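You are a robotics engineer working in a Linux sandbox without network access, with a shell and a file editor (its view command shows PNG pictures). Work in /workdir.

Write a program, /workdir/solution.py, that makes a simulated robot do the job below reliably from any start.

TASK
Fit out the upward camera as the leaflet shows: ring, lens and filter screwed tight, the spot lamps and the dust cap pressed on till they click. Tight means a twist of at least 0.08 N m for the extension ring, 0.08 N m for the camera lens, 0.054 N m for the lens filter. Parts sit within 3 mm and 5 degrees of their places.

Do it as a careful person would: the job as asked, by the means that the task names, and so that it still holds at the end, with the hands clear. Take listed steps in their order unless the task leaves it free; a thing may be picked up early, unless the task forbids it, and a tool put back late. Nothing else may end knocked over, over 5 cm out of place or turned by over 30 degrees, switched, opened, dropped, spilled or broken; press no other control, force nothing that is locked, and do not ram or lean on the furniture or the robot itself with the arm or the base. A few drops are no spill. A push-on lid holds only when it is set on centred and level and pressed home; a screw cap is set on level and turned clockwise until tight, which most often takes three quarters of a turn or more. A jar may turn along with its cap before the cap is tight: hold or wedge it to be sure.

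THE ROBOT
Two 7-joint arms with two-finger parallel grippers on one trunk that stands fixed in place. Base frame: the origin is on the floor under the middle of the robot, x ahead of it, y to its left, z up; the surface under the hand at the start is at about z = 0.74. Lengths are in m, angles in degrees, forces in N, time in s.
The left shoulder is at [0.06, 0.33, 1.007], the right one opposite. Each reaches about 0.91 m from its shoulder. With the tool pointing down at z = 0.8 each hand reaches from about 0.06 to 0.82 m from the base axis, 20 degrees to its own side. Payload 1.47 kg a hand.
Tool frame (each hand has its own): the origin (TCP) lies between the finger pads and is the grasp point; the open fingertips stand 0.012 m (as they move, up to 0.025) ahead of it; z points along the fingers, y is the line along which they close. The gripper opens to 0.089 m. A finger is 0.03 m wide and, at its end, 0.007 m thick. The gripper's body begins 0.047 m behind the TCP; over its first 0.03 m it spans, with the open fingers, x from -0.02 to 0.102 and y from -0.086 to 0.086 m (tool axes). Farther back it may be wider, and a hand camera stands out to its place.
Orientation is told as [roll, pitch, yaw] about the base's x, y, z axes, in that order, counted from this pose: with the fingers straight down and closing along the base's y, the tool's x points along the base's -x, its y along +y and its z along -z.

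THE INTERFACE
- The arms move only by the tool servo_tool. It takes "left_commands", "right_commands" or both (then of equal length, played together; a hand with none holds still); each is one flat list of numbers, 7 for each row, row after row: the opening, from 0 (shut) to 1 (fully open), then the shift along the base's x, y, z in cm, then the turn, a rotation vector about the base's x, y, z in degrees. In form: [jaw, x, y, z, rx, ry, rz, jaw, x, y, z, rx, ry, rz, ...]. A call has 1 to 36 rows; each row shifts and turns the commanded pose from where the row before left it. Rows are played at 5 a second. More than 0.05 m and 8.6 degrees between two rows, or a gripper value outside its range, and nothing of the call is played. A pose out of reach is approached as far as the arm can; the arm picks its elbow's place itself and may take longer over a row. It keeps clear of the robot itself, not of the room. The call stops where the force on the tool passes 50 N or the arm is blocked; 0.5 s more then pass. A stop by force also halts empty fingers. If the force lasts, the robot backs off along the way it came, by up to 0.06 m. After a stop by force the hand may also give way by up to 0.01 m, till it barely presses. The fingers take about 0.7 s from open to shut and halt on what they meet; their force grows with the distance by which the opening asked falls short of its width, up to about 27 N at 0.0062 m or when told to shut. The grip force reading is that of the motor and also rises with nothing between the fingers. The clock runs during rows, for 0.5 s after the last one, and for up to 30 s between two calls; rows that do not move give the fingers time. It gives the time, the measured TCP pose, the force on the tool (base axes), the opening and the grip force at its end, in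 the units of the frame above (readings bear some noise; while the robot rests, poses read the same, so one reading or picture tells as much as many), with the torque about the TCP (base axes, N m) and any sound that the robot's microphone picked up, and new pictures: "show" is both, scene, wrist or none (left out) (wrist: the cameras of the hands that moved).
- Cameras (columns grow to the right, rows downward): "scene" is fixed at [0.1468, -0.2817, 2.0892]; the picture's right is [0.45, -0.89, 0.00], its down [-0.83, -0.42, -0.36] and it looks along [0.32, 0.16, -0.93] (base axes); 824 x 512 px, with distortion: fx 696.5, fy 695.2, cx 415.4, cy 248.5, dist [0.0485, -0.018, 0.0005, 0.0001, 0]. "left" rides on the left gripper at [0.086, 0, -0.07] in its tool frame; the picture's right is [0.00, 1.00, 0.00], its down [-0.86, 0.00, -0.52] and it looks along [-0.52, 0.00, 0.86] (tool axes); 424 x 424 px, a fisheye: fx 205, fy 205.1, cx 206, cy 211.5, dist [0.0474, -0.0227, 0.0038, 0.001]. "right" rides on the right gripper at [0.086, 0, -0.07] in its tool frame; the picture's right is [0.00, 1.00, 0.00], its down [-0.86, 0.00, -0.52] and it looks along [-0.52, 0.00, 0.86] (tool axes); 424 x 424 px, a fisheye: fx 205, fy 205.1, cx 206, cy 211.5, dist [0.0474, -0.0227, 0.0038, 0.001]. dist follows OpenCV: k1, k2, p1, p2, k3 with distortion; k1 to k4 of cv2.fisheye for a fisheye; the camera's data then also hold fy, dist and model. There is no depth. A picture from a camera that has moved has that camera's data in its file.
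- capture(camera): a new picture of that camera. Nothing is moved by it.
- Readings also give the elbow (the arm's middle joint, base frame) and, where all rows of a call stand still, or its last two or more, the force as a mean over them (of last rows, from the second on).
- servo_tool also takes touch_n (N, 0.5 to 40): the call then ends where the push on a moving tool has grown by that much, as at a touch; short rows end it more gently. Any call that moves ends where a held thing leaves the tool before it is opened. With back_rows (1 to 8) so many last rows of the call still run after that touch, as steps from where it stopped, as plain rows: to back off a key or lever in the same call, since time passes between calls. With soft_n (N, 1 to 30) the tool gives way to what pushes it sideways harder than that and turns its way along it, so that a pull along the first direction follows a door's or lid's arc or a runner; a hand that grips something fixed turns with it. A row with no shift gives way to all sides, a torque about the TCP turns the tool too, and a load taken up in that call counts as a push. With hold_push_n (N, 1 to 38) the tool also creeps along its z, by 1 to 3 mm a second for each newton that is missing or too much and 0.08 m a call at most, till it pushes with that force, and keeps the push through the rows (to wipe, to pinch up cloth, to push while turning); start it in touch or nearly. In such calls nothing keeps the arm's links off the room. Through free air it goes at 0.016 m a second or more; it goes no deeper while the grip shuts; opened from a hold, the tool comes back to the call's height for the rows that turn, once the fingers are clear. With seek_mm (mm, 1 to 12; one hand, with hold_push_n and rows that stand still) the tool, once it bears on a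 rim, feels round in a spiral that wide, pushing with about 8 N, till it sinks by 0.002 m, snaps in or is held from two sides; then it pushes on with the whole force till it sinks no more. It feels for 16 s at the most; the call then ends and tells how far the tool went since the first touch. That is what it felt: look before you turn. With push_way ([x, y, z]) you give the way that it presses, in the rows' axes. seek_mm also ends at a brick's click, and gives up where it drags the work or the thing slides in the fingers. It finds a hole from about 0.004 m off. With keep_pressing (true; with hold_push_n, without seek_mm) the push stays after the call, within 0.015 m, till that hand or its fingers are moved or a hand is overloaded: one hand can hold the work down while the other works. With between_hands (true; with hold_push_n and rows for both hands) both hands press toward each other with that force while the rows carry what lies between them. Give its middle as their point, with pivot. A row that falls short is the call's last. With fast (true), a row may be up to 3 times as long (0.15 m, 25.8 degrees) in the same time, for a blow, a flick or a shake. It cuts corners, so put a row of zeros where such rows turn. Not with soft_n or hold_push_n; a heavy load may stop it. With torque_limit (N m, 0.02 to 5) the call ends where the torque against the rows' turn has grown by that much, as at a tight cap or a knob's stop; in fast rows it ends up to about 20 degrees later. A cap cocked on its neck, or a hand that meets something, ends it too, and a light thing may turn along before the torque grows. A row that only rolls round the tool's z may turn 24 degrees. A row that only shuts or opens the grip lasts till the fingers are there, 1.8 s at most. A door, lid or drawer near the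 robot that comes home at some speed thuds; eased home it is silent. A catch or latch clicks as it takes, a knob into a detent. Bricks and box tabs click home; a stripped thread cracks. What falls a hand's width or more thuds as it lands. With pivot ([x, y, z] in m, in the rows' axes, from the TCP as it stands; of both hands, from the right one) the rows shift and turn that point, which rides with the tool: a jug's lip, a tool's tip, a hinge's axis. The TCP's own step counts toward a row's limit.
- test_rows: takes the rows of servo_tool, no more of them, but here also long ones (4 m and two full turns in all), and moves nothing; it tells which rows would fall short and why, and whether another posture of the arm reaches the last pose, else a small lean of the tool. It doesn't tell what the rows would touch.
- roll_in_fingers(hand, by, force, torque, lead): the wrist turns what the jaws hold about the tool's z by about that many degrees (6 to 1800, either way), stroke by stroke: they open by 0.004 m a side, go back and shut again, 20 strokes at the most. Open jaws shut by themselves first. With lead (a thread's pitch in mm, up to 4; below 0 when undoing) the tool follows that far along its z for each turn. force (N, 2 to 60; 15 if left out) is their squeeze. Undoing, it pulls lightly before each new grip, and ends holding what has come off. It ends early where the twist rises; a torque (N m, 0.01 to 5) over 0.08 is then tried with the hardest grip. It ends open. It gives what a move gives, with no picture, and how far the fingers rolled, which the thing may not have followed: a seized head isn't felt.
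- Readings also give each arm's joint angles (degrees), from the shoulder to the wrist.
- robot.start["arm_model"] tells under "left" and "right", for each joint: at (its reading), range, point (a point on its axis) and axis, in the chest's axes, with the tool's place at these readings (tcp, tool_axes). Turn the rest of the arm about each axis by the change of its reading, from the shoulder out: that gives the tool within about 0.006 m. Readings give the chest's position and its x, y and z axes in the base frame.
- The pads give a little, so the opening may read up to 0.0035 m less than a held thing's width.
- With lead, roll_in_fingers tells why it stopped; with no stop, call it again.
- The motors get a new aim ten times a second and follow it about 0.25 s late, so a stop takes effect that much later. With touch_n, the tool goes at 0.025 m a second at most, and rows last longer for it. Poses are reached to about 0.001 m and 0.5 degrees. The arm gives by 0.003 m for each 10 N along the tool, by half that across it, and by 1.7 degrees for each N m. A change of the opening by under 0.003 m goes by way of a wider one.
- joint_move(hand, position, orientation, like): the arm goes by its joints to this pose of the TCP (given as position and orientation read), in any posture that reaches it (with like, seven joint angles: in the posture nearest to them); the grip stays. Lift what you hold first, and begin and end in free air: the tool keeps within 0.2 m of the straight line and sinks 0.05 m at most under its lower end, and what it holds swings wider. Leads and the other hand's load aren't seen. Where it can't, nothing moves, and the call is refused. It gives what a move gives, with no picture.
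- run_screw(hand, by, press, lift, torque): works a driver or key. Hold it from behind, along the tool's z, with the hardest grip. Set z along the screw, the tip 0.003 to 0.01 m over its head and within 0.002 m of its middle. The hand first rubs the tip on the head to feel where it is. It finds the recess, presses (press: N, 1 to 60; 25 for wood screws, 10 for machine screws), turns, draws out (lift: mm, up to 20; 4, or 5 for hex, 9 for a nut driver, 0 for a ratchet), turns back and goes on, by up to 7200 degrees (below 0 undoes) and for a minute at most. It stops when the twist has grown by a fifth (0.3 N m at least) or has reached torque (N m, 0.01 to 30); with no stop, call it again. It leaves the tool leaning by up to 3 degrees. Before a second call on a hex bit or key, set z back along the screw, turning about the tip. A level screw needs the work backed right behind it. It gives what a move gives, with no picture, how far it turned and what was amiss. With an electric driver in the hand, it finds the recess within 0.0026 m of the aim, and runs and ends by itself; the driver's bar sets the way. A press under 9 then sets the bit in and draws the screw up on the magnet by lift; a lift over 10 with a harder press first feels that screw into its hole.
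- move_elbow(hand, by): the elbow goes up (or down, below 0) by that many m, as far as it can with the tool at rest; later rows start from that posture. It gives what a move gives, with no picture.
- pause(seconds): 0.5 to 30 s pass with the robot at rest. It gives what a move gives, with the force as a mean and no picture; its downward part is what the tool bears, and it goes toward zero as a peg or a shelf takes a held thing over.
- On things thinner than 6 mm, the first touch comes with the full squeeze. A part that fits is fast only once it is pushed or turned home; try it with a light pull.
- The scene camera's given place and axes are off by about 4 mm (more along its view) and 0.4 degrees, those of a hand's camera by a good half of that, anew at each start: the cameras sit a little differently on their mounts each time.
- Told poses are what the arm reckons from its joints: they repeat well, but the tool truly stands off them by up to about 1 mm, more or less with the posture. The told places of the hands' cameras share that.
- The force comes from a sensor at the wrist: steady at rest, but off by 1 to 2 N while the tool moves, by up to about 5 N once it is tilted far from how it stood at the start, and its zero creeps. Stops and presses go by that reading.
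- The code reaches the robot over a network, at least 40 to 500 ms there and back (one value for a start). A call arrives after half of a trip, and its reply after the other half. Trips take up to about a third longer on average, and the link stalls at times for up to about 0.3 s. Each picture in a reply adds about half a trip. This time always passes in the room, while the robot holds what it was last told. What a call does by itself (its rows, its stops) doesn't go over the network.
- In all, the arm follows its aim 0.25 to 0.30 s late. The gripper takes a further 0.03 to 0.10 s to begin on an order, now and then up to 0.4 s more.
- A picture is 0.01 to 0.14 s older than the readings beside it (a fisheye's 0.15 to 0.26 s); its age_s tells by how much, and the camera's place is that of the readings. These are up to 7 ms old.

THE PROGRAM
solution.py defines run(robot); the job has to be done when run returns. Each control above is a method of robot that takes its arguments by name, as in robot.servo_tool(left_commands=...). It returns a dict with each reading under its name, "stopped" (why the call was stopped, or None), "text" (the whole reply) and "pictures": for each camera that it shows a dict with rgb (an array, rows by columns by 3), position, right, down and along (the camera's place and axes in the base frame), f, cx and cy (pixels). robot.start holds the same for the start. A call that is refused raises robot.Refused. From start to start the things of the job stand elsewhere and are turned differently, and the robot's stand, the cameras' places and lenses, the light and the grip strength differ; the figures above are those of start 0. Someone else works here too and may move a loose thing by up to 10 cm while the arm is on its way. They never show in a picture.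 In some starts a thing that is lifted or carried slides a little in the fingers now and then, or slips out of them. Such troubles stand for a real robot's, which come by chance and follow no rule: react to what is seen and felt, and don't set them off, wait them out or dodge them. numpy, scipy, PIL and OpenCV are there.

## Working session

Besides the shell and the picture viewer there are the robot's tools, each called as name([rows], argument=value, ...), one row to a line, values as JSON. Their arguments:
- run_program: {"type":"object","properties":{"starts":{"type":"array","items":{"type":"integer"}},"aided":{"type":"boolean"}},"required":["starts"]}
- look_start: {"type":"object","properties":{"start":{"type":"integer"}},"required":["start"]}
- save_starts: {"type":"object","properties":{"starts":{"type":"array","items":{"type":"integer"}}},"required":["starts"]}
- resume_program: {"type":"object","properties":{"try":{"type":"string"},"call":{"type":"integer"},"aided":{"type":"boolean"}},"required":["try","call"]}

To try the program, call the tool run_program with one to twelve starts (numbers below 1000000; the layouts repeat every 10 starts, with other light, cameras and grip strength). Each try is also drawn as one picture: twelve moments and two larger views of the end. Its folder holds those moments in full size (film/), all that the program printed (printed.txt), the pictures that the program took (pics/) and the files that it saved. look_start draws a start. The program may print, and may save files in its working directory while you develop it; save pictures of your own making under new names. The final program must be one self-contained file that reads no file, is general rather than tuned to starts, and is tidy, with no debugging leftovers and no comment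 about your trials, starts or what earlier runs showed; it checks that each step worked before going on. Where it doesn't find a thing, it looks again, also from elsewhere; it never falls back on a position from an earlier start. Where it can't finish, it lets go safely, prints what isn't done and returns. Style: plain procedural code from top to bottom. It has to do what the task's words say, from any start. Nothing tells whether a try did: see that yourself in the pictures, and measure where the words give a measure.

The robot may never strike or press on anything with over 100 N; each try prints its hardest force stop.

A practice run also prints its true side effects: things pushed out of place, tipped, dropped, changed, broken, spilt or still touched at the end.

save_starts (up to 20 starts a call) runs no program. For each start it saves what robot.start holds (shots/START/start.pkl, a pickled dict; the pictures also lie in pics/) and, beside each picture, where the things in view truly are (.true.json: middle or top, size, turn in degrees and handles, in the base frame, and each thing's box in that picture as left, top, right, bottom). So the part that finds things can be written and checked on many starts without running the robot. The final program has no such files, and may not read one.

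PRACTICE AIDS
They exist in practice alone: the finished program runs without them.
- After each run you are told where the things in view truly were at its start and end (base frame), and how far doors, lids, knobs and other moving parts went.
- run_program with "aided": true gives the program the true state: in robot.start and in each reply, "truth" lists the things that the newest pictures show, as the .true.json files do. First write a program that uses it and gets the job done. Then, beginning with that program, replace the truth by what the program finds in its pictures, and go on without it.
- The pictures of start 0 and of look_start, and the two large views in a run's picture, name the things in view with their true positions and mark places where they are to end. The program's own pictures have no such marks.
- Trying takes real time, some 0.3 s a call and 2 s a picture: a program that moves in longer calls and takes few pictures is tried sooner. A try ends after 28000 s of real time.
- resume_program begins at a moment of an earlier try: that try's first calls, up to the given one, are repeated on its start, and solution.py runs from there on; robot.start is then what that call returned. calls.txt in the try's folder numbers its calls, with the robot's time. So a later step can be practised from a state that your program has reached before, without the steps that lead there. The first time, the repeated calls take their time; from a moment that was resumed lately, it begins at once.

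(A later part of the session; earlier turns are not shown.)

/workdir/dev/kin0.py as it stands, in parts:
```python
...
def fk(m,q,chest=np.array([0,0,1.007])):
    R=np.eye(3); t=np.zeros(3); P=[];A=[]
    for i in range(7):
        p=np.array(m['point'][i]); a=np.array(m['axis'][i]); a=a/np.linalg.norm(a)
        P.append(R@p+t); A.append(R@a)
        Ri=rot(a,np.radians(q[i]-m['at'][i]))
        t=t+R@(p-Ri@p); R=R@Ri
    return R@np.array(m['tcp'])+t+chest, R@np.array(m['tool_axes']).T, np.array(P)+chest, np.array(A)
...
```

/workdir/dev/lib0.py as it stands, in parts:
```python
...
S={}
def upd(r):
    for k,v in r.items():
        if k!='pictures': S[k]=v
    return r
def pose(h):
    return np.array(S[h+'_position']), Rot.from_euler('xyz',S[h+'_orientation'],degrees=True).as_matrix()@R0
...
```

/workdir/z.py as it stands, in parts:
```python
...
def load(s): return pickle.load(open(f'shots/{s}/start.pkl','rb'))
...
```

View /workdir/v/a.png

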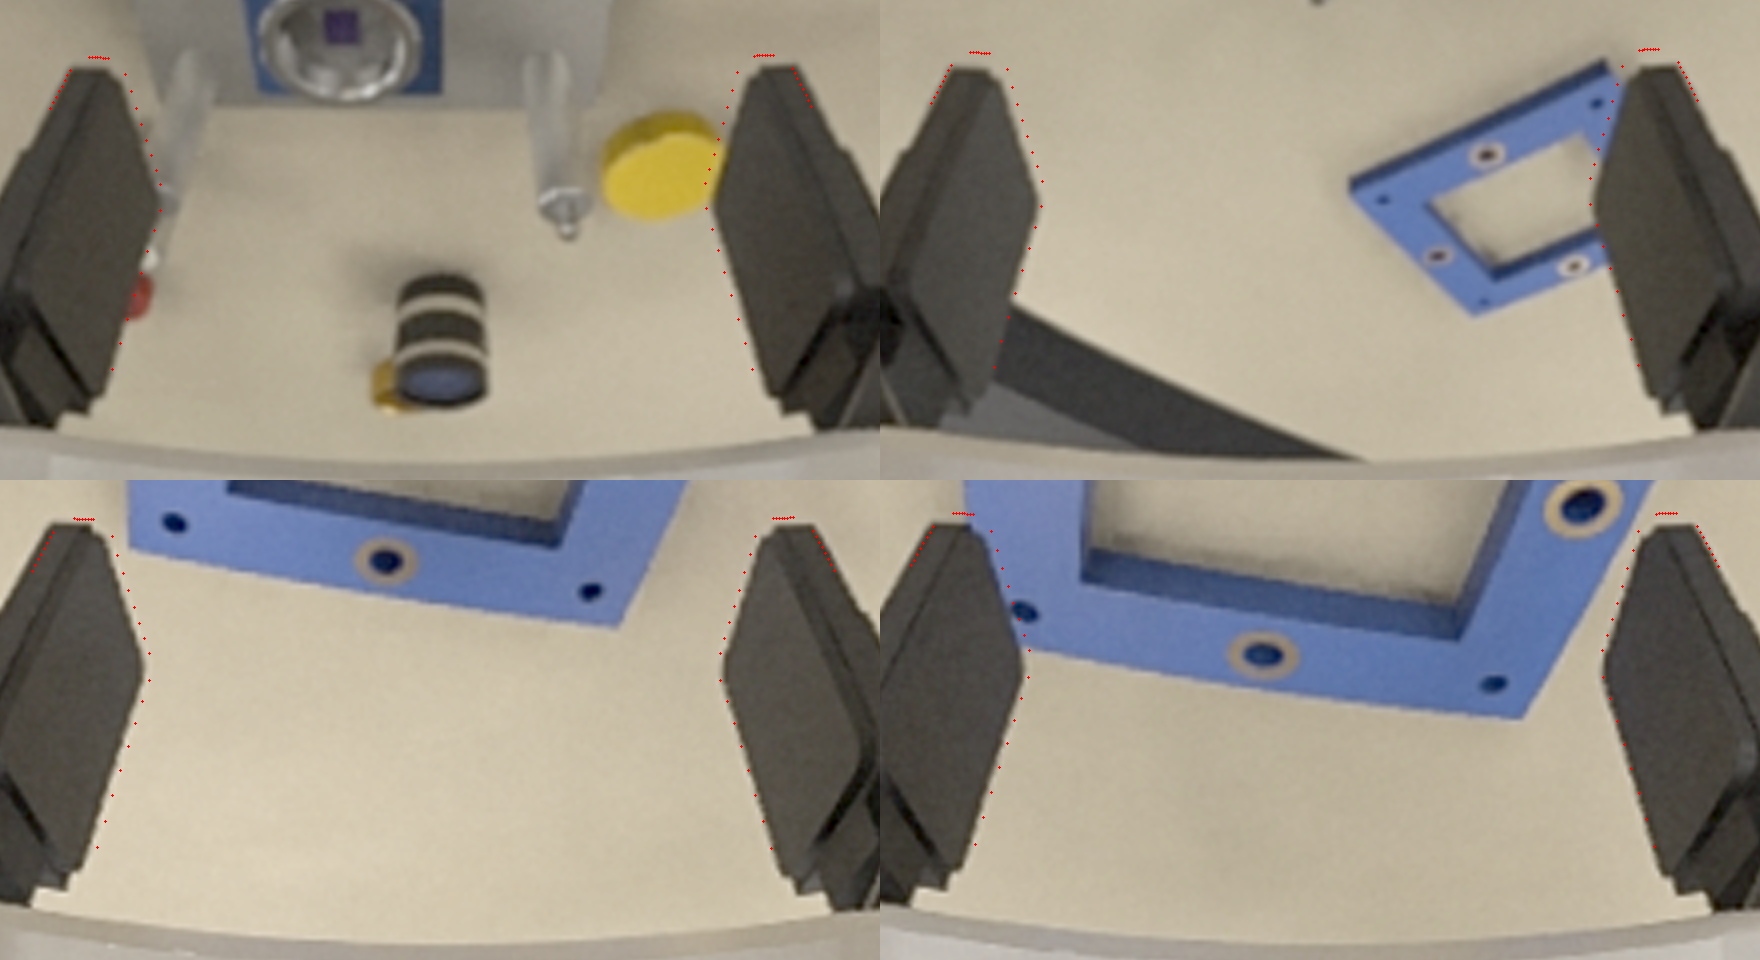

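View /workdir/v/b.png

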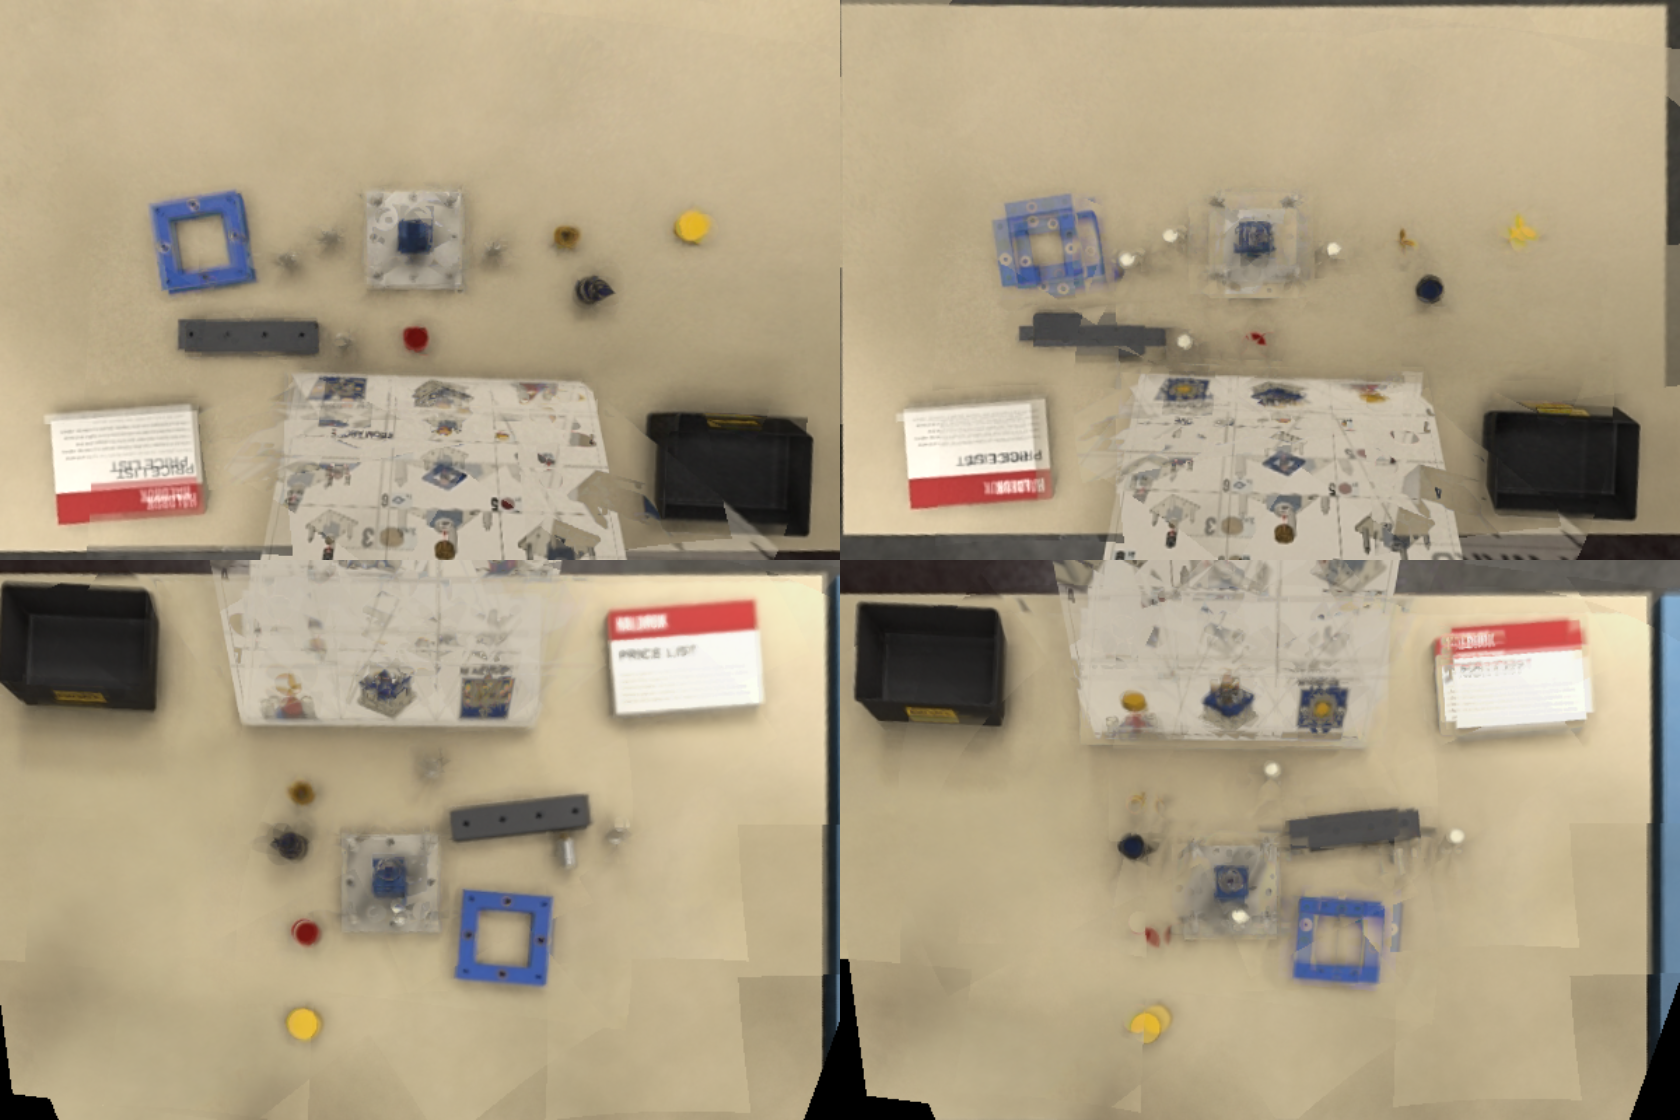

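```bash
cd /workdir; cat > dev/t.py <<'E'
exec(open('dev/vis0.py').read()); exec(open('dev/lib0.py').read()); exec(open('dev/kin0.py').read())
np.set_printoptions(precision=2,suppress=True,linewidth=170)
for f in ['runs/004_start4/views4.pkl','runs/010_start25/survey.pkl','runs/010_start21/survey.pkl']:
  V=pickle.load(open(f,'rb'))
  for v in V:
    h=v[0]
    if h=='scene': continue
    S.update(v[1]); p,R=pose(h); c=v[2]; B=np.array([c['right'],c['down'],c['along']])@R
    B0=np.array([[0,1,0],[-0.8563,0,-0.5165],[-0.5165,0,0.8563]])
    pf,Rf,_,_=fk(S['arm_model'][h],S[h+'_joint angles'],np.array(S['chest position']))
    d=c['position']-p-R@[0.086,0,-0.07]
    print(h[0],p,S[h+'_orientation'],'cam tool',d@R*1000,'base',d*1000,'rot',Rot.from_matrix(B0.T@B).as_rotvec(degrees=True),'fk',(pf-p)*1000)
A=[]
for s in range(20):
    d=pickle.load(open(f'shots/{s}/start.pkl','rb')); upd(d)
    for h in('left','right'):
        p,R=pose(h); A.append((d['pictures'][h]['position']-p)@R*1000)
print(np.mean(A,0),np.std(A,0))
E
python3 dev/t.py
```

```text
l [0.62 0.07 0.9 ] [0.0, 0.0, 19.8] cam tool [ 0.23 -0.1  -1.3 ] base [-0.18 -0.17  1.3 ] rot [ 0.03  0.01 -0.1 ] fk [-0.32 -0.89  0.39]
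l [0.62 0.07 0.86] [0.0, 0.0, 90.0] cam tool [ 0.1  0.5 -1.5] base [-0.5 -0.1  1.5] rot [-0.07  0.07 -0.13] fk [ 0.22 -0.56  0.46]
l [0.62 0.07 0.84] [-0.2, 0.1, 135.0] cam tool [-0.24  0.67 -1.45] base [-0.65 -0.3   1.45] rot [-0.01 -0.01 -0.08] fk [-0.39 -0.78  0.14]
l [0.62 0.07 0.86] [0.0, 0.0, 180.0] cam tool [-1.   0.2 -1.5] base [-1.  -0.2  1.5] rot [-0.02  0.07 -0.13] fk [0.04 0.11 0.03]
l [0.62 0.07 0.92] [-0.2, 0.1, -135.0] cam tool [-1.09 -0.18 -1.45] base [-0.9  -0.65  1.45] rot [ 0.03  0.01 -0.13] fk [-0.39 -0.1  -0.7 ]
l [0.62 0.07 0.85] [-0.1, 0.1, -90.1] cam tool [-0.58 -0.37 -1.65] base [-0.37 -0.58  1.65] rot [ 0.01  0.07 -0.13] fk [ 0.01 -0.31  0.21]
l [0.62 0.07 0.84] [0.1, -0.2, -29.9] cam tool [-0.01 -0.56 -1.3 ] base [-0.27 -0.49  1.3 ] rot [ 0.01  0.01 -0.12] fk [-0.5  -0.34 -0.6 ]
l [0.59 0.08 0.85] [0.0, 40.1, -180.0] cam tool [ 0.05  0.2  -1.61] base [-0.99 -0.2   1.26] rot [ 0.07  0.02 -0.02] fk [-0.11  0.09  0.09]
l [0.56 0.3  0.79] [0.2, 60.0, -179.9] cam tool [ 0.36  0.22 -1.22] base [-0.88 -0.21  0.92] rot [ 0.08  0.01 -0.03] fk [-0.2   0.27 -0.21]
l [0.45 0.4  0.95] [0.1, 0.1, -179.8] cam tool [-0.88  0.42 -1.75] base [-0.88 -0.42  1.75] rot [-0.03  0.08 -0.08] fk [-0.3   0.04  0.05]
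l [0.45 0.4  0.95] [0.1, 0.1, -179.8] cam tool [-0.88  0.42 -1.75] base [-0.88 -0.42  1.75] rot [-0.03  0.08 -0.08] fk [-0.3   0.04  0.05]
l [0.45 0.4  0.95] [0.1, 0.1, -179.8] cam tool [-0.88  0.42 -1.75] base [-0.88 -0.42  1.75] rot [-0.03  0.08 -0.08] fk [-0.3   0.04  0.05]
l [0.45 0.4  0.95] [0.1, 0.1, -179.8] cam tool [-0.88  0.42 -1.75] base [-0.88 -0.42  1.75] rot [-0.03  0.08 -0.08] fk [-0.3   0.04  0.05]
l [0.45 0.4  0.95] [0.1, 0.1, -179.8] cam tool [-0.88  0.42 -1.75] base [-0.88 -0.42  1.75] rot [-0.03  0.08 -0.08] fk [-0.3   0.04  0.05]
l [0.45 0.4  0.95] [0.1, 0.1, -179.8] cam tool [-0.88  0.42 -1.75] base [-0.88 -0.42  1.75] rot [-0.03  0.08 -0.08] fk [-0.3   0.04  0.05]
r [ 0.54 -0.15  0.9 ] [0.0, 0.1, -20.1] cam tool [ 0.15  0.25 -0.15] base [-0.05  0.29  0.15] rot [ 0.01  0.06 -0.07] fk [-0.13 -0.23 -0.32]
r [ 0.54 -0.15  0.83] [0.0, 0.1, -89.8] cam tool [ 0.32 -0.4  -0.35] base [-0.4   0.32  0.35] rot [ 0.06  0.09 -0.12] fk [-0.32 -0.52 -0.27]
r [ 0.54 -0.15  0.8 ] [0.1, 0.0, -179.8] cam tool [-0.8  -0.48 -0.4 ] base [-0.8   0.48  0.4 ] rot [-0.04 -0.03 -0.1 ] fk [-0.31  0.1   0.1 ]
r [ 0.54 -0.15  0.85] [-0.1, 0.0, 89.8] cam tool [-0.7   0.08 -0.5 ] base [-0.08  0.7   0.5 ] rot [-0.01  0.02 -0.03] fk [-0.17  0.19  0.01]
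r [ 0.74 -0.15  0.83] [0.1, 0.0, -20.0] cam tool [ 0.14  0.27 -0.2 ] base [-0.04  0.3   0.2 ] rot [-0.03  0.02 -0.06] fk [ 0.16 -0.64 -0.21]
r [ 0.74 -0.15  0.83] [0.1, 0.0, -100.0] cam tool [ 0.23 -0.36 -0.3 ] base [-0.31  0.29  0.3 ] rot [ 0.    0.08 -0.09] fk [-0.28 -0.43 -0.19]
l [0.44 0.29 1.07] [-0.1, 31.0, 174.0] cam tool [ 0.27  0.38 -1.24] base [-0.44 -0.34  1.21] rot [ 0.09 -0.01  0.08] fk [-0.31  0.24 -0.3 ]
l [0.66 0.29 1.07] [0.1, 30.8, 175.9] cam tool [ 0.45  0.11 -0.82] base [-0.04 -0.1   0.94] rot [-0.01  0.07  0.12] fk [0.04 0.44 0.  ]
r [ 0.44 -0.32  1.07] [0.4, 31.0, -177.6] cam tool [-0.9   0.02 -0.66] base [-1.11 -0.07  0.11] rot [-0.12  0.04  0.07] fk [0.11 0.27 0.75]
r [ 0.66 -0.32  1.07] [0.1, 30.8, -178.6] cam tool [-0.57  0.23 -0.85] base [-0.91 -0.25  0.44] rot [ 0.04 -0.03  0.07] fk [ 0.03  0.42 -0.32]
r [ 0.45 -0.04  1.07] [0.2, 31.0, -143.1] cam tool [-0.87 -0.25 -0.53] base [-0.97 -0.41  0.01] rot [-0.01  0.12  0.05] fk [0.16 0.2  0.21]
r [ 0.67 -0.03  1.07] [0.0, 30.9, -153.7] cam tool [-1.02 -0.62 -0.58] base [-1.33  0.03 -0.03] rot [0.   0.13 0.08] fk [-0.34 -0.25 -0.27]
l [0.44 0.33 1.07] [-0.1, 30.8, -179.2] cam tool [-0.23  0.2  -1.23] base [-0.83 -0.21  0.94] rot [ 0.1  -0.08  0.11] fk [-0.06  0.43 -0.4 ]
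l [0.66 0.33 1.07] [-0.1, 30.7, -179.6] cam tool [ 0.24  0.73 -2.19] base [-0.91 -0.74  2.  ] rot [-0.04 -0.25 -0.12] fk [0.56 0.17 0.12]
l [0.45 0.06 1.07] [-0.1, 31.3, 145.1] cam tool [ 0.48  0.57 -1.13] base [-0.47 -0.36  1.21] rot [ 0.03  0.05 -0.1 ] fk [ 0.16  0.04 -0.22]
l [0.67 0.05 1.07] [-0.1, 30.7, 155.0] cam tool [ 0.1   0.46 -0.99] base [-0.58 -0.24  0.9 ] rot [-0.08 -0.05  0.1 ] fk [0.48 0.22 0.4 ]
r [ 0.44 -0.27  1.07] [0.1, 31.1, -171.2] cam tool [-0.75 -0.18 -0.5 ] base [-0.92  0.05  0.04] rot [-0.07 -0.03  0.13] fk [ 0.29 -0.24 -0.49]
r [ 0.66 -0.27  1.07] [0.0, 31.0, -174.3] cam tool [-0.83 -0.28 -0.86] base [-1.18  0.16  0.31] rot [-0.01 -0.02  0.12] fk [-0.11  0.6  -0.31]
[ 85.65   0.02 -70.83] [0.48 0.51 0.63]
```

```bash
cd /workdir && ls && ls dev runs && wc -l dev/*.py && cat dev/lib0.py dev/kin0.py dev/lib1.py
```

```text
dev
mont.py
pics
runs
shots
solution.py
start0
v
z.py
dev:
armmodel.py
e1.py
e2.py
e3.py
e4.py
e5.py
e6.py
e7.py
e8.py
fing.py
geo.py
geo2.py
grip.py
kin0.py
lib0.py
lib1.py
mo.py
t.py
vis0.py

runs:
002_start1
003_start4
004_start4
005_start4
006_start4
007_start4
008_start4
009_start4
010_start16
010_start20
010_start21
010_start22
010_start23
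010_start24
010_start25
010_start26
010_start27
010_start28
010_start29
010_start31
    1 dev/armmodel.py
   27 dev/e1.py
   30 dev/e2.py
   23 dev/e3.py
   24 dev/e4.py
   18 dev/e5.py
   51 dev/e6.py
   47 dev/e7.py
   21 dev/e8.py
   35 dev/fing.py
   38 dev/geo.py
   33 dev/geo2.py
   13 dev/grip.py
   36 dev/kin0.py
   32 dev/lib0.py
   29 dev/lib1.py
   15 dev/mo.py
   18 dev/t.py
   84 dev/vis0.py
  575 total
import numpy as np, cv2, pickle, time
from scipy.spatial.transform import Rotation as Rot
R0=np.diag([-1.,1,-1])
S={}
def upd(r):
    for k,v in r.items():
        if k!='pictures': S[k]=v
    return r
def pose(h):
    return np.array(S[h+'_position']), Rot.from_euler('xyz',S[h+'_orientation'],degrees=True).as_matrix()@R0
def Rz(a): return Rot.from_euler('z',a,degrees=True).as_matrix()
def Ry(a): return Rot.from_euler('y',a,degrees=True).as_matrix()
def Rx(a): return Rot.from_euler('x',a,degrees=True).as_matrix()
def down(yaw,pitch=0,roll=0): return Rz(yaw)@Ry(pitch)@Rx(roll)@R0
JAW={'left':1.,'right':1.}
def rows(h,p,R,jaw,step=0.04,ang=8):
    p0,Rc=pose(h)
    d=np.array(p)-p0; rv=Rot.from_matrix((Rc if R is None else R)@Rc.T).as_rotvec(degrees=True)
    n=int(max(1,np.ceil(np.linalg.norm(d)/step),np.ceil(np.linalg.norm(rv)/ang)))
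    return [[jaw,*(d*100/n),*(rv/n)]]*n
def move(robot,h,p,R=None,jaw=None,step=0.04,ang=8,**kw):
    if jaw is not None: JAW[h]=jaw
    rs=rows(h,p,R,JAW[h],step,ang)
    for i in range(0,len(rs),36):
        r=upd(robot.servo_tool(**{h+'_commands':[float(x) for q in rs[i:i+36] for x in q]},**kw))
        if r['stopped']: print('STOP',r['stopped']); break
    return r
def still(robot,h,n=1,jaw=None,**kw):
    if jaw is not None: JAW[h]=jaw
    return upd(robot.servo_tool(**{h+'_commands':[JAW[h],0,0,0,0,0,0]*n},**kw))
def brief(h,tag=''):
    print(tag,'t',S['t'],S[h+'_position'],S[h+'_orientation'],'F',S[h+'_ft_force'],'T',S[h+'_torque'],'w',S[h+'_grip_width'],S[h+'_finger_force'],S[h+'_joint angles'],S['stopped'])
def rot(axis,a):
    x,y,z=axis; K=np.array([[0,-z,y],[z,0,-x],[-y,x,0]])
    return np.eye(3)+np.sin(a)*K+(1-np.cos(a))*K@K
def fk(m,q,chest=np.array([0,0,1.007])):
    R=np.eye(3); t=np.zeros(3); P=[];A=[]
    for i in range(7):
        p=np.array(m['point'][i]); a=np.array(m['axis'][i]); a=a/np.linalg.norm(a)
        P.append(R@p+t); A.append(R@a)
        Ri=rot(a,np.radians(q[i]-m['at'][i]))
        t=t+R@(p-Ri@p); R=R@Ri
    return R@np.array(m['tcp'])+t+chest, R@np.array(m['tool_axes']).T, np.array(P)+chest, np.array(A)
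def ik(m,p,R,q):
    q=np.array(q,float); lim=np.array(m['range'])
    for it in range(100):
        pc,Rc,P,A=fk(m,q)
        e=np.r_[np.array(p)-pc,0.3*Rot.from_matrix(R@Rc.T).as_rotvec()]
        if np.linalg.norm(e)<1e-4: 
            q[6]=(q[6]+180)%360-180
            return q
        J=np.r_[np.cross(A,pc-P).T,0.3*A.T]
        W=np.diag([1,1,.02,1,1,1,10])
        dq=np.degrees(W@J.T@np.linalg.solve(J@W@J.T+1e-4*np.eye(6),e))
        q=q+dq*min(1,20/np.abs(dq).max())
        q[:6]=np.clip(q[:6],lim[:6,0],lim[:6,1])
    return None
def natural(h,p,R):
    m=S['arm_model'][h]; az=np.degrees(np.arctan2(p[1]-m['point'][0][1],p[0]-m['point'][0][0]))
    return ik(m,p,R,[az*m['axis'][0][2],30,0,90,0,60,0])
def jm(robot,h,p,R):
    q=natural(h,p,R)
    o=Rot.from_matrix(R@R0.T).as_euler('xyz',degrees=True)
    if q is None: print('no ik',p,o); return
    try:
        r=upd(robot.joint_move(hand=h,position=[float(x) for x in p],orientation=[float(x) for x in o],like=[float(x) for x in q]))
        print('jm',np.round(q,1)); brief(h)
    except robot.Refused as e: print('refused',e,np.round(q,1))
CMD={}
def cmd(h):
    if h not in CMD: CMD[h]=pose(h)
    return CMD[h]
def mv(robot,h,p=None,R=None,jaw=None,step=0.03,ang=8,settle=0,**kw):
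    if jaw is not None: JAW[h]=jaw
    p0,Rc=cmd(h); p=p0 if p is None else np.array(p,float); R=Rc if R is None else R
    d=p-p0; rv=Rot.from_matrix(R@Rc.T).as_rotvec(degrees=True)
    n=int(max(1,np.ceil(np.linalg.norm(d)/step),np.ceil(np.linalg.norm(rv)/ang)))
    rs=[[JAW[h],*(d*100/n),*(rv/n)]]*n+[[JAW[h],0,0,0,0,0,0]]*settle
    CMD[h]=(p,R)
    for i in range(0,len(rs),36):
        r=upd(robot.servo_tool(**{h+'_commands':[float(x) for q in rs[i:i+36] for x in q]},**kw))
        if r['stopped']:
            u=np.clip((pose(h)[0]-p0)@d/(d@d),0,1) if d@d>1e-7 else 0
            CMD[h]=(p0+u*d,Rc if np.linalg.norm(rv)<1 else pose(h)[1]); break
    if 'hold_push_n' in kw or 'soft_n' in kw: CMD[h]=(pose(h)[0],CMD[h][1])
    return r
def jmv(robot,h,p,R):
    jm(robot,h,p,R); CMD[h]=(np.array(p,float),R)
def extra(r):
    print('   >>',[l for l in r['text'].split('\n') if not l.startswith(('t:','left_','right_','chest','left joints','right joints'))])
def brief(h,tag=''):
    print(tag,'t',S['t'],S[h+'_position'],S[h+'_orientation'],'F',S[h+'_ft_force'],'T',S[h+'_torque'],'w',S[h+'_grip_width'],S[h+'_finger_force'])
def truth(robot,h,name):
    r=robot.capture(camera=h)
    T=[t for t in r['truth'] if t['name']==name]
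    for t in T: print('   TRUE',name,t['centre'],t['yaw'],t['tilt'],t['foot_top_z'])
    return T
```

```bash
cd /workdir && cat dev/vis0.py dev/geo2.py dev/fing.py; cat solution.py | tail -50
```

```text
import numpy as np, cv2, pickle
from scipy.spatial.transform import Rotation as Rot
from scipy.optimize import least_squares
def project(cam,P):
    q=(np.asarray(P)-cam['position'])@np.array([cam['right'],cam['down'],cam['along']]).T
    k=cam['dist']; x,y,z=q[...,0],q[...,1],q[...,2]
    if cam['model']=='fisheye':
        r=np.hypot(x,y)+1e-12; t=np.arctan2(r,z); t2=t*t
        s=t*(1+t2*(k[0]+t2*(k[1]+t2*(k[2]+t2*k[3]))))/r; u,v=x*s,y*s
    else:
        x,y=x/z,y/z; r2=x*x+y*y; s=1+r2*(k[0]+r2*(k[1]+r2*k[4]))
        u=x*s+2*k[2]*x*y+k[3]*(r2+2*x*x); v=y*s+k[2]*(r2+2*y*y)+2*k[3]*x*y
    return np.stack([cam['f']*u+cam['cx'],cam['fy']*v+cam['cy']],-1)
def rays(cam,px):
    px=np.asarray(px,float); u=(px[...,0]-cam['cx'])/cam['f']; v=(px[...,1]-cam['cy'])/cam['fy']; k=cam['dist']
    d=np.hypot(u,v)+1e-12; t=d.copy()
    if cam['model']=='fisheye':
        for i in range(8): t2=t*t; t=d/(1+t2*(k[0]+t2*(k[1]+t2*(k[2]+t2*k[3]))))
        q=np.stack([u/d*np.sin(t),v/d*np.sin(t),np.cos(t)],-1)
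    else:
        for i in range(8): t2=t*t; t=d/(1+t2*(k[0]+t2*(k[1]+t2*k[4])))
        q=np.stack([u/d*t,v/d*t,np.ones_like(t)],-1); q/=np.linalg.norm(q,axis=-1,keepdims=True)
    return q@np.array([cam['right'],cam['down'],cam['along']])
def onplane(cam,px,z):
    d=rays(cam,px); return cam['position']+d*((z-cam['position'][2])/d[...,2:])
def tri(obs):
    A=np.zeros((3,3));b=np.zeros(3)
    for c,px in obs:
        d=rays(c,px); M=np.eye(3)-np.outer(d,d); A+=M; b+=M@c['position']
    return np.linalg.solve(A,b)
def corrected(cam,m):
    A=np.array([cam['right'],cam['down'],cam['along']]); B=Rot.from_rotvec(m[3:6]).as_matrix()@A
    return dict(cam,position=cam['position']+m[:3]@A,right=B[0],down=B[1],along=B[2])
# solids: ('cyl',x,y,z0,z1,r) ('box',x,y,z0,z1,hx,hy)
def hidden(solids,eye,P):
    D=eye-P; L=np.linalg.norm(D,axis=1); D=D/L[:,None]+1e-12; hid=np.zeros(len(P),bool); e=3e-4
    for s in solids:
        O=P-[s[1],s[2],0]
        a,b=(s[3]+e-O[:,2])/D[:,2],(s[4]-e-O[:,2])/D[:,2]; lo,hi=np.minimum(a,b),np.maximum(a,b)
        if s[4]-s[3]<2*e: continue
        if s[0]=='box':
            for k in (0,1):
                a,b=(-s[5+k]+e-O[:,k])/D[:,k],(s[5+k]-e-O[:,k])/D[:,k]; lo=np.maximum(lo,np.minimum(a,b)); hi=np.minimum(hi,np.maximum(a,b))
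        else:
            A=D[:,0]**2+D[:,1]**2; B=(O[:,:2]*D[:,:2]).sum(1); C=(O[:,:2]**2).sum(1)-(s[5]-e)**2
            w=np.sqrt(np.maximum(B*B-A*C,0)); lo=np.maximum(lo,(-B-w)/A); hi=np.minimum(hi,(-B+w)/A)
        hid|=(hi>lo)&(hi>0)
    return hid
def edges(solids,eye):
    P=[];T=[];V=[];I=[]
    for n,s in enumerate(solids):
        c=np.array([s[1],s[2],0.]); e=eye-c; n0=sum(map(len,P))
        if s[0]=='cyl':
            r=s[5]; N=36 if s[-1] else 10; a=np.arange(N)*2*np.pi/N; n_=np.c_[np.cos(a),np.sin(a),0*a]; t=np.c_[-np.sin(a),np.cos(a),0*a]
            front=n_@e>r
            P+= [c+r*n_+[0,0,s[4]],c+r*n_+[0,0,s[3]]]; T+=[t,t]; V+=[front|(e[2]>s[4]),(front|(e[2]<s[3]))&(s[4]>s[3])]
            d=np.hypot(*e[:2]); b=np.arccos(min(1,r/d)); z=np.linspace(s[3],s[4],10)[1:-1]
            for sg in (1,-1):
                a=np.arctan2(e[1],e[0])+sg*b
                P.append(c+np.c_[0*z+r*np.cos(a),0*z+r*np.sin(a),z]); T.append(np.tile([0,0,1.],(8,1))); V.append(np.full(8,d>1.5*r and s[4]>s[3]))
        else:
            u=np.linspace(-1,1,14)[1:-1,None]; h=np.array([s[5],s[6],0])
            for n_ in np.array([[1,0,0],[0,1,0],[-1,0,0],[0,-1,0.]]):
                t=np.array([-n_[1],n_[0],0]); f=n_@(e-n_*h)>0; f2=t@(e-t*h)>0
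                P+=[c+n_*h+u*t*h+[0,0,s[4]],c+n_*h+u*t*h+[0,0,s[3]],c+(n_+t)*h+[0,0,1]*((s[3]+s[4])/2+u*(s[4]-s[3])/2)]
                T+=[np.tile(t,(12,1))]*2+[np.tile([0,0,1.],(12,1))]; V+=[np.full(12,True),np.full(12,f and s[4]>s[3]),np.full(12,f!=f2 and s[4]-s[3]>0.02)]
        I+= [n]*(sum(map(len,P))-n0)
    return np.vstack(P),np.vstack(T),np.hstack(V),np.array(I)
def find_edges(cam,P,T,w):
    a=project(cam,P); t=project(cam,P+1e-4*T)-a; n=np.c_[-t[:,1],t[:,0]]; n/=np.linalg.norm(n,axis=1,keepdims=True)+1e-12
    s=np.arange(-w-1,w+1.01,0.5); xy=(a[:,None]+s[None,:,None]*n[:,None]).astype(np.float32)
    pr=cv2.remap(cam['img'],xy[...,0],xy[...,1],cv2.INTER_CUBIC)
    g=np.linalg.norm(pr[:,2:]-pr[:,:-2],axis=2); s=s[2:-2]
    peak=(g[:,1:-1]>=g[:,2:])&(g[:,1:-1]>g[:,:-2])
    k=np.argmax(g[:,1:-1]*peak*np.exp(-(s/w)**2),1); i=np.arange(len(k))
    l,m,r=g[i,k],g[i,k+1],g[i,k+2]
    off=s[k]+0.25*(l-r)/np.minimum(l-2*m+r,-1e-6)
    ok=peak[i,k]&(m>5)
    return a+off[:,None]*n,n,ok,m
def prep(cam):
    cam['img']=cv2.GaussianBlur(cam['rgb'].astype(np.float32),(0,0),0.6); return cam
def free_px(a):
    return (np.hypot(a[:,0]-206,a[:,1]-211)<200)&(a[:,1]<310)&((a[:,1]<225)|(np.abs(a[:,0]-206)<65))&(a[:,1]>3)
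def Rz(a): return Rot.from_euler('z',a,degrees=True).as_matrix()
exec(open('dev/vis0.py').read())
np.set_printoptions(precision=4,suppress=True,linewidth=150)
V=pickle.load(open('runs/004_start4/views4.pkl','rb')); C=[prep(v[2]) for v in V if v[0]=='right']
def fit(names,g0,solids,CC,m0,ms):
    def world(x,c):
        g=x[6:]; cam=corrected(c,x[:6]); R=Rz(np.degrees(g[2])); o=np.array([g[0],g[1],0.74]); eye=(cam['position']-o)@R
        s,ns=solids(g); P,T,Vv,I=edges(s,eye); return cam,P@R.T+o,T@R.T,(Vv,s[:ns],eye,P)
    x=np.r_[m0,g0]
    for w in (7,5,4,3,3,2,2,2):
        M=[]
        for c in CC:
            cam,P,T,(Vv,s,eye,Pl)=world(x,c); q,n,ok,m=find_edges(cam,P,T,w); ok&=Vv&~hidden(s,eye,Pl)&free_px(q); M.append((q,n,ok,np.minimum(m/20,1)))
        def res(x):
            r=[(x[:3]-m0[:3])/0.002/ms,(x[3:6]-m0[3:])/0.004/ms]
            for c,(q,n,ok,m) in zip(CC,M):
                cam,P,T,_=world(x,c); r.append((((project(cam,P)-q)*n).sum(1)*m)[ok])
            return np.hstack(r)
        o=least_squares(res,x,loss='cauchy',f_scale=w/5,x_scale=0.001); x=o.x
    print(np.median(np.abs(o.fun)),x[:6]); print(dict(zip(names,np.round(x[6:]*1000,2).tolist()))); return x
def fr(g):
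    x,y,yaw,oh,ih,hxy,hr,sx,sr,si=g; t=0.012
    s=[('box',0,0,0,t,oh,oh),('box',0,0,t,t,ih,ih)]
    for a,b in((1,0),(0,1),(-1,0),(0,-1)):
        s+=[('cyl',(a-b)*hxy,(a+b)*hxy,t,t,hr,0),('cyl',a*sx,b*sx,t,t,sr,0),('cyl',a*sx,b*sx,t,t,si,0)]
    return s,1
x=fit('x,y,yaw,oh,ih,hxy,hr,sx,sr,si'.split(','),[0.539,-0.153,np.radians(-102),0.064,0.039,0.052,0.0035,0.051,0.007,0.004],fr,C[:4],np.zeros(6),1)
def ho(g):
    x,y,yaw,a,b,t,p,r=g
    return [('box',0,0,0,t,a,b)]+[('cyl',k*p,0,t,t,r,0) for k in(-1.5,-.5,.5,1.5)],1
fit('x,y,yaw,a,b,t,p,r'.split(','),[0.78,-0.15,np.radians(-90),0.098,0.022,0.0155,0.052,0.004],ho,[C[0],C[4],C[5]],x[:6],0.1)
for s,p in [(0,(369,226)),(1,(409,300)),(2,(389,256)),(3,(416,204)),(4,(349,306)),(5,(392,222)),(6,(374,301)),(7,(360,236)),(8,(355,249)),(10,(365,232)),(11,(443,239))]:
    d=pickle.load(open(f'shots/{s}/start.pkl','rb')); b=onplane(d['pictures']['scene'],p,0.8)
    print(s,b,np.hypot(b[0]-0.06,0.33-abs(b[1])))
exec(open('dev/vis0.py').read())
np.set_printoptions(precision=4,suppress=True,linewidth=150)
R0=np.diag([-1.,1,-1])
V=pickle.load(open('runs/004_start4/views4.pkl','rb'))
M={'left':np.array([0.0016,-0.0007,-0.0034,-0.0019,-0.0044,-0.0035]),'right':np.array([0.002,0.0029,0.0017,0.0029,-0.0027,-0.0001])}
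def tool(v):
    h=v[0]; return np.array(v[1][h+'_position']),Rot.from_euler('xyz',v[1][h+'_orientation'],degrees=True).as_matrix()@R0
A=[];B=[]
for v in V:
    p,R=tool(v); c=v[2]; A.append((c['position']-p)@R); B.append(np.array([c['right'],c['down'],c['along']])@R)
print(np.mean(A,0),np.std(A,0)); print(np.mean(B,0))
ims=[]
for v in [V[1],V[4],V[16],V[17]]:
    p,R=tool(v); c=prep(corrected(v[2],M[v[0]])); a=v[1][v[0]+'_grip_width']/2; t=0.012
    i=cv2.resize((255*(c['rgb'][:,:,::-1]/255)**0.6).astype(np.uint8),None,fx=4,fy=4,interpolation=cv2.INTER_CUBIC); u=np.linspace(0,1,8)[:,None]; out=[]
    for s in(1,-1):
        for e0,e1 in [((-.012,a,t),(.012,a,t)),((-.015,a,t-.003),(-.015,a,t-.033)),((.015,a+.002,t),(.015,a+.005,t)),((.015,a+.007,t-.003),(.015,a+.007,t-.011))]:
            e0=np.array(e0)*[1,s,1]; e1=np.array(e1)*[1,s,1]; P=(e0+u*(e1-e0))@R.T+p; T=np.tile((e1-e0)@R.T,(8,1))*s
            q,n,ok,m=find_edges(c,P,T,3); d=((q-project(c,P))*n).sum(1); out.append([d[:4].mean(),d[4:].mean()])
            for x in project(c,P): cv2.circle(i,tuple(np.round((x+.5)*4-.5).astype(int).tolist()),1,(0,0,255),-1)
    print(v[0],np.round(out,2).ravel())
    ims.append(i[920:1400,380:1260])
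cv2.imwrite('v/a.png',np.vstack([np.hstack(ims[:2]),np.hstack(ims[2:])]))
ims=[]
for s in (21,25):
  V=pickle.load(open(f'runs/010_start{s}/survey.pkl','rb')); row=[]
  for z in (0.752,0.787):
    X,Y=np.meshgrid(np.arange(1.05,0.25,-.002),np.arange(.6,-.6,-.002),indexing='ij'); P=np.stack([X,Y,0*X+z],-1); st=[]
    for v in V:
        c=v[2]; a=project(c,P).astype(np.float32); o=cv2.remap(c['rgb'][:,:,::-1].astype(np.float32),a[...,0],a[...,1],cv2.INTER_LINEAR,borderValue=(np.nan,)*3)
        if v[0]!='scene': o[~free_px(a.reshape(-1,2)).reshape(X.shape)]=np.nan
        st.append(o/np.nanmedian(o[100:300,150:450],(0,1))*[130,160,175])
    row.append(cv2.resize(np.nan_to_num(np.nanmedian(st,0)),None,fx=1.4,fy=1.4))
  ims.append(np.hstack(row))
cv2.imwrite('v/b.png',np.vstack(ims))
CMD={}
def cmd(h):
    if h not in CMD: CMD[h]=pose(h)
    return CMD[h]
def mv(robot,h,p=None,R=None,jaw=None,step=0.03,ang=8,settle=0,**kw):
    if jaw is not None: JAW[h]=jaw
    p0,Rc=cmd(h); p=p0 if p is None else np.array(p,float); R=Rc if R is None else R
    d=p-p0; rv=Rot.from_matrix(R@Rc.T).as_rotvec(degrees=True)
    n=int(max(1,np.ceil(np.linalg.norm(d)/step),np.ceil(np.linalg.norm(rv)/ang)))
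    rs=[[JAW[h],*(d*100/n),*(rv/n)]]*n+[[JAW[h],0,0,0,0,0,0]]*settle
    CMD[h]=(p,R)
    for i in range(0,len(rs),36):
        r=upd(robot.servo_tool(**{h+'_commands':[float(x) for q in rs[i:i+36] for x in q]},**kw))
        if r['stopped']:
            u=np.clip((pose(h)[0]-p0)@d/(d@d),0,1) if d@d>1e-7 else 0
            CMD[h]=(p0+u*d,Rc if np.linalg.norm(rv)<1 else pose(h)[1]); break
    if 'hold_push_n' in kw or 'soft_n' in kw: CMD[h]=(pose(h)[0],CMD[h][1])
    return r
def jmv(robot,h,p,R):
    jm(robot,h,p,R); CMD[h]=(np.array(p,float),R)
def extra(r):
    print('   >>',[l for l in r['text'].split('\n') if not l.startswith(('t:','left_','right_','chest','left joints','right joints'))])
def brief(h,tag=''):
    print(tag,'t',S['t'],S[h+'_position'],S[h+'_orientation'],'F',S[h+'_ft_force'],'T',S[h+'_torque'],'w',S[h+'_grip_width'],S[h+'_finger_force'])
def truth(robot,h,name):
    r=robot.capture(camera=h)
    T=[t for t in r['truth'] if t['name']==name]
    for t in T: print('   TRUE',name,t['centre'],t['yaw'],t['tilt'],t['foot_top_z'])
    return T
def brief(h,tag=''): pass
def run(robot):
    upd(robot.start); out=[]
    def shot(h):
        r=robot.capture(camera=h); out.append((h,dict(S),r['pictures'][h],r['truth']))
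    sc=robot.start['pictures']['scene']; c=sc['position']+sc['along']*(0.74-sc['position'][2])/sc['along'][2]
    def park(h):
        s=1 if h=='left' else -1
        jmv(robot,h,[0.2,s*0.6,1.1],down(180+s*60))
    for h in ('left','right'):
        mv(robot,h,[*cmd(h)[0][:2],1.12]); park(h)
    shot('scene')
    for h in ('left','right'):
        s=1 if h=='left' else -1
        for y in c[1]+s*np.array([0.3,0,-0.3]):
            if y*s<0: continue
            for x in (0.48,0.70):
                az=np.degrees(np.arctan2(y-s*0.33,x-0.06)); R=down(180+az,31)
                jmv(robot,h,np.array([x,y,1.17])-R@[0.086,0,-0.07],R); shot(h)
        park(h)
    pickle.dump(out,open('survey.pkl','wb'))
```

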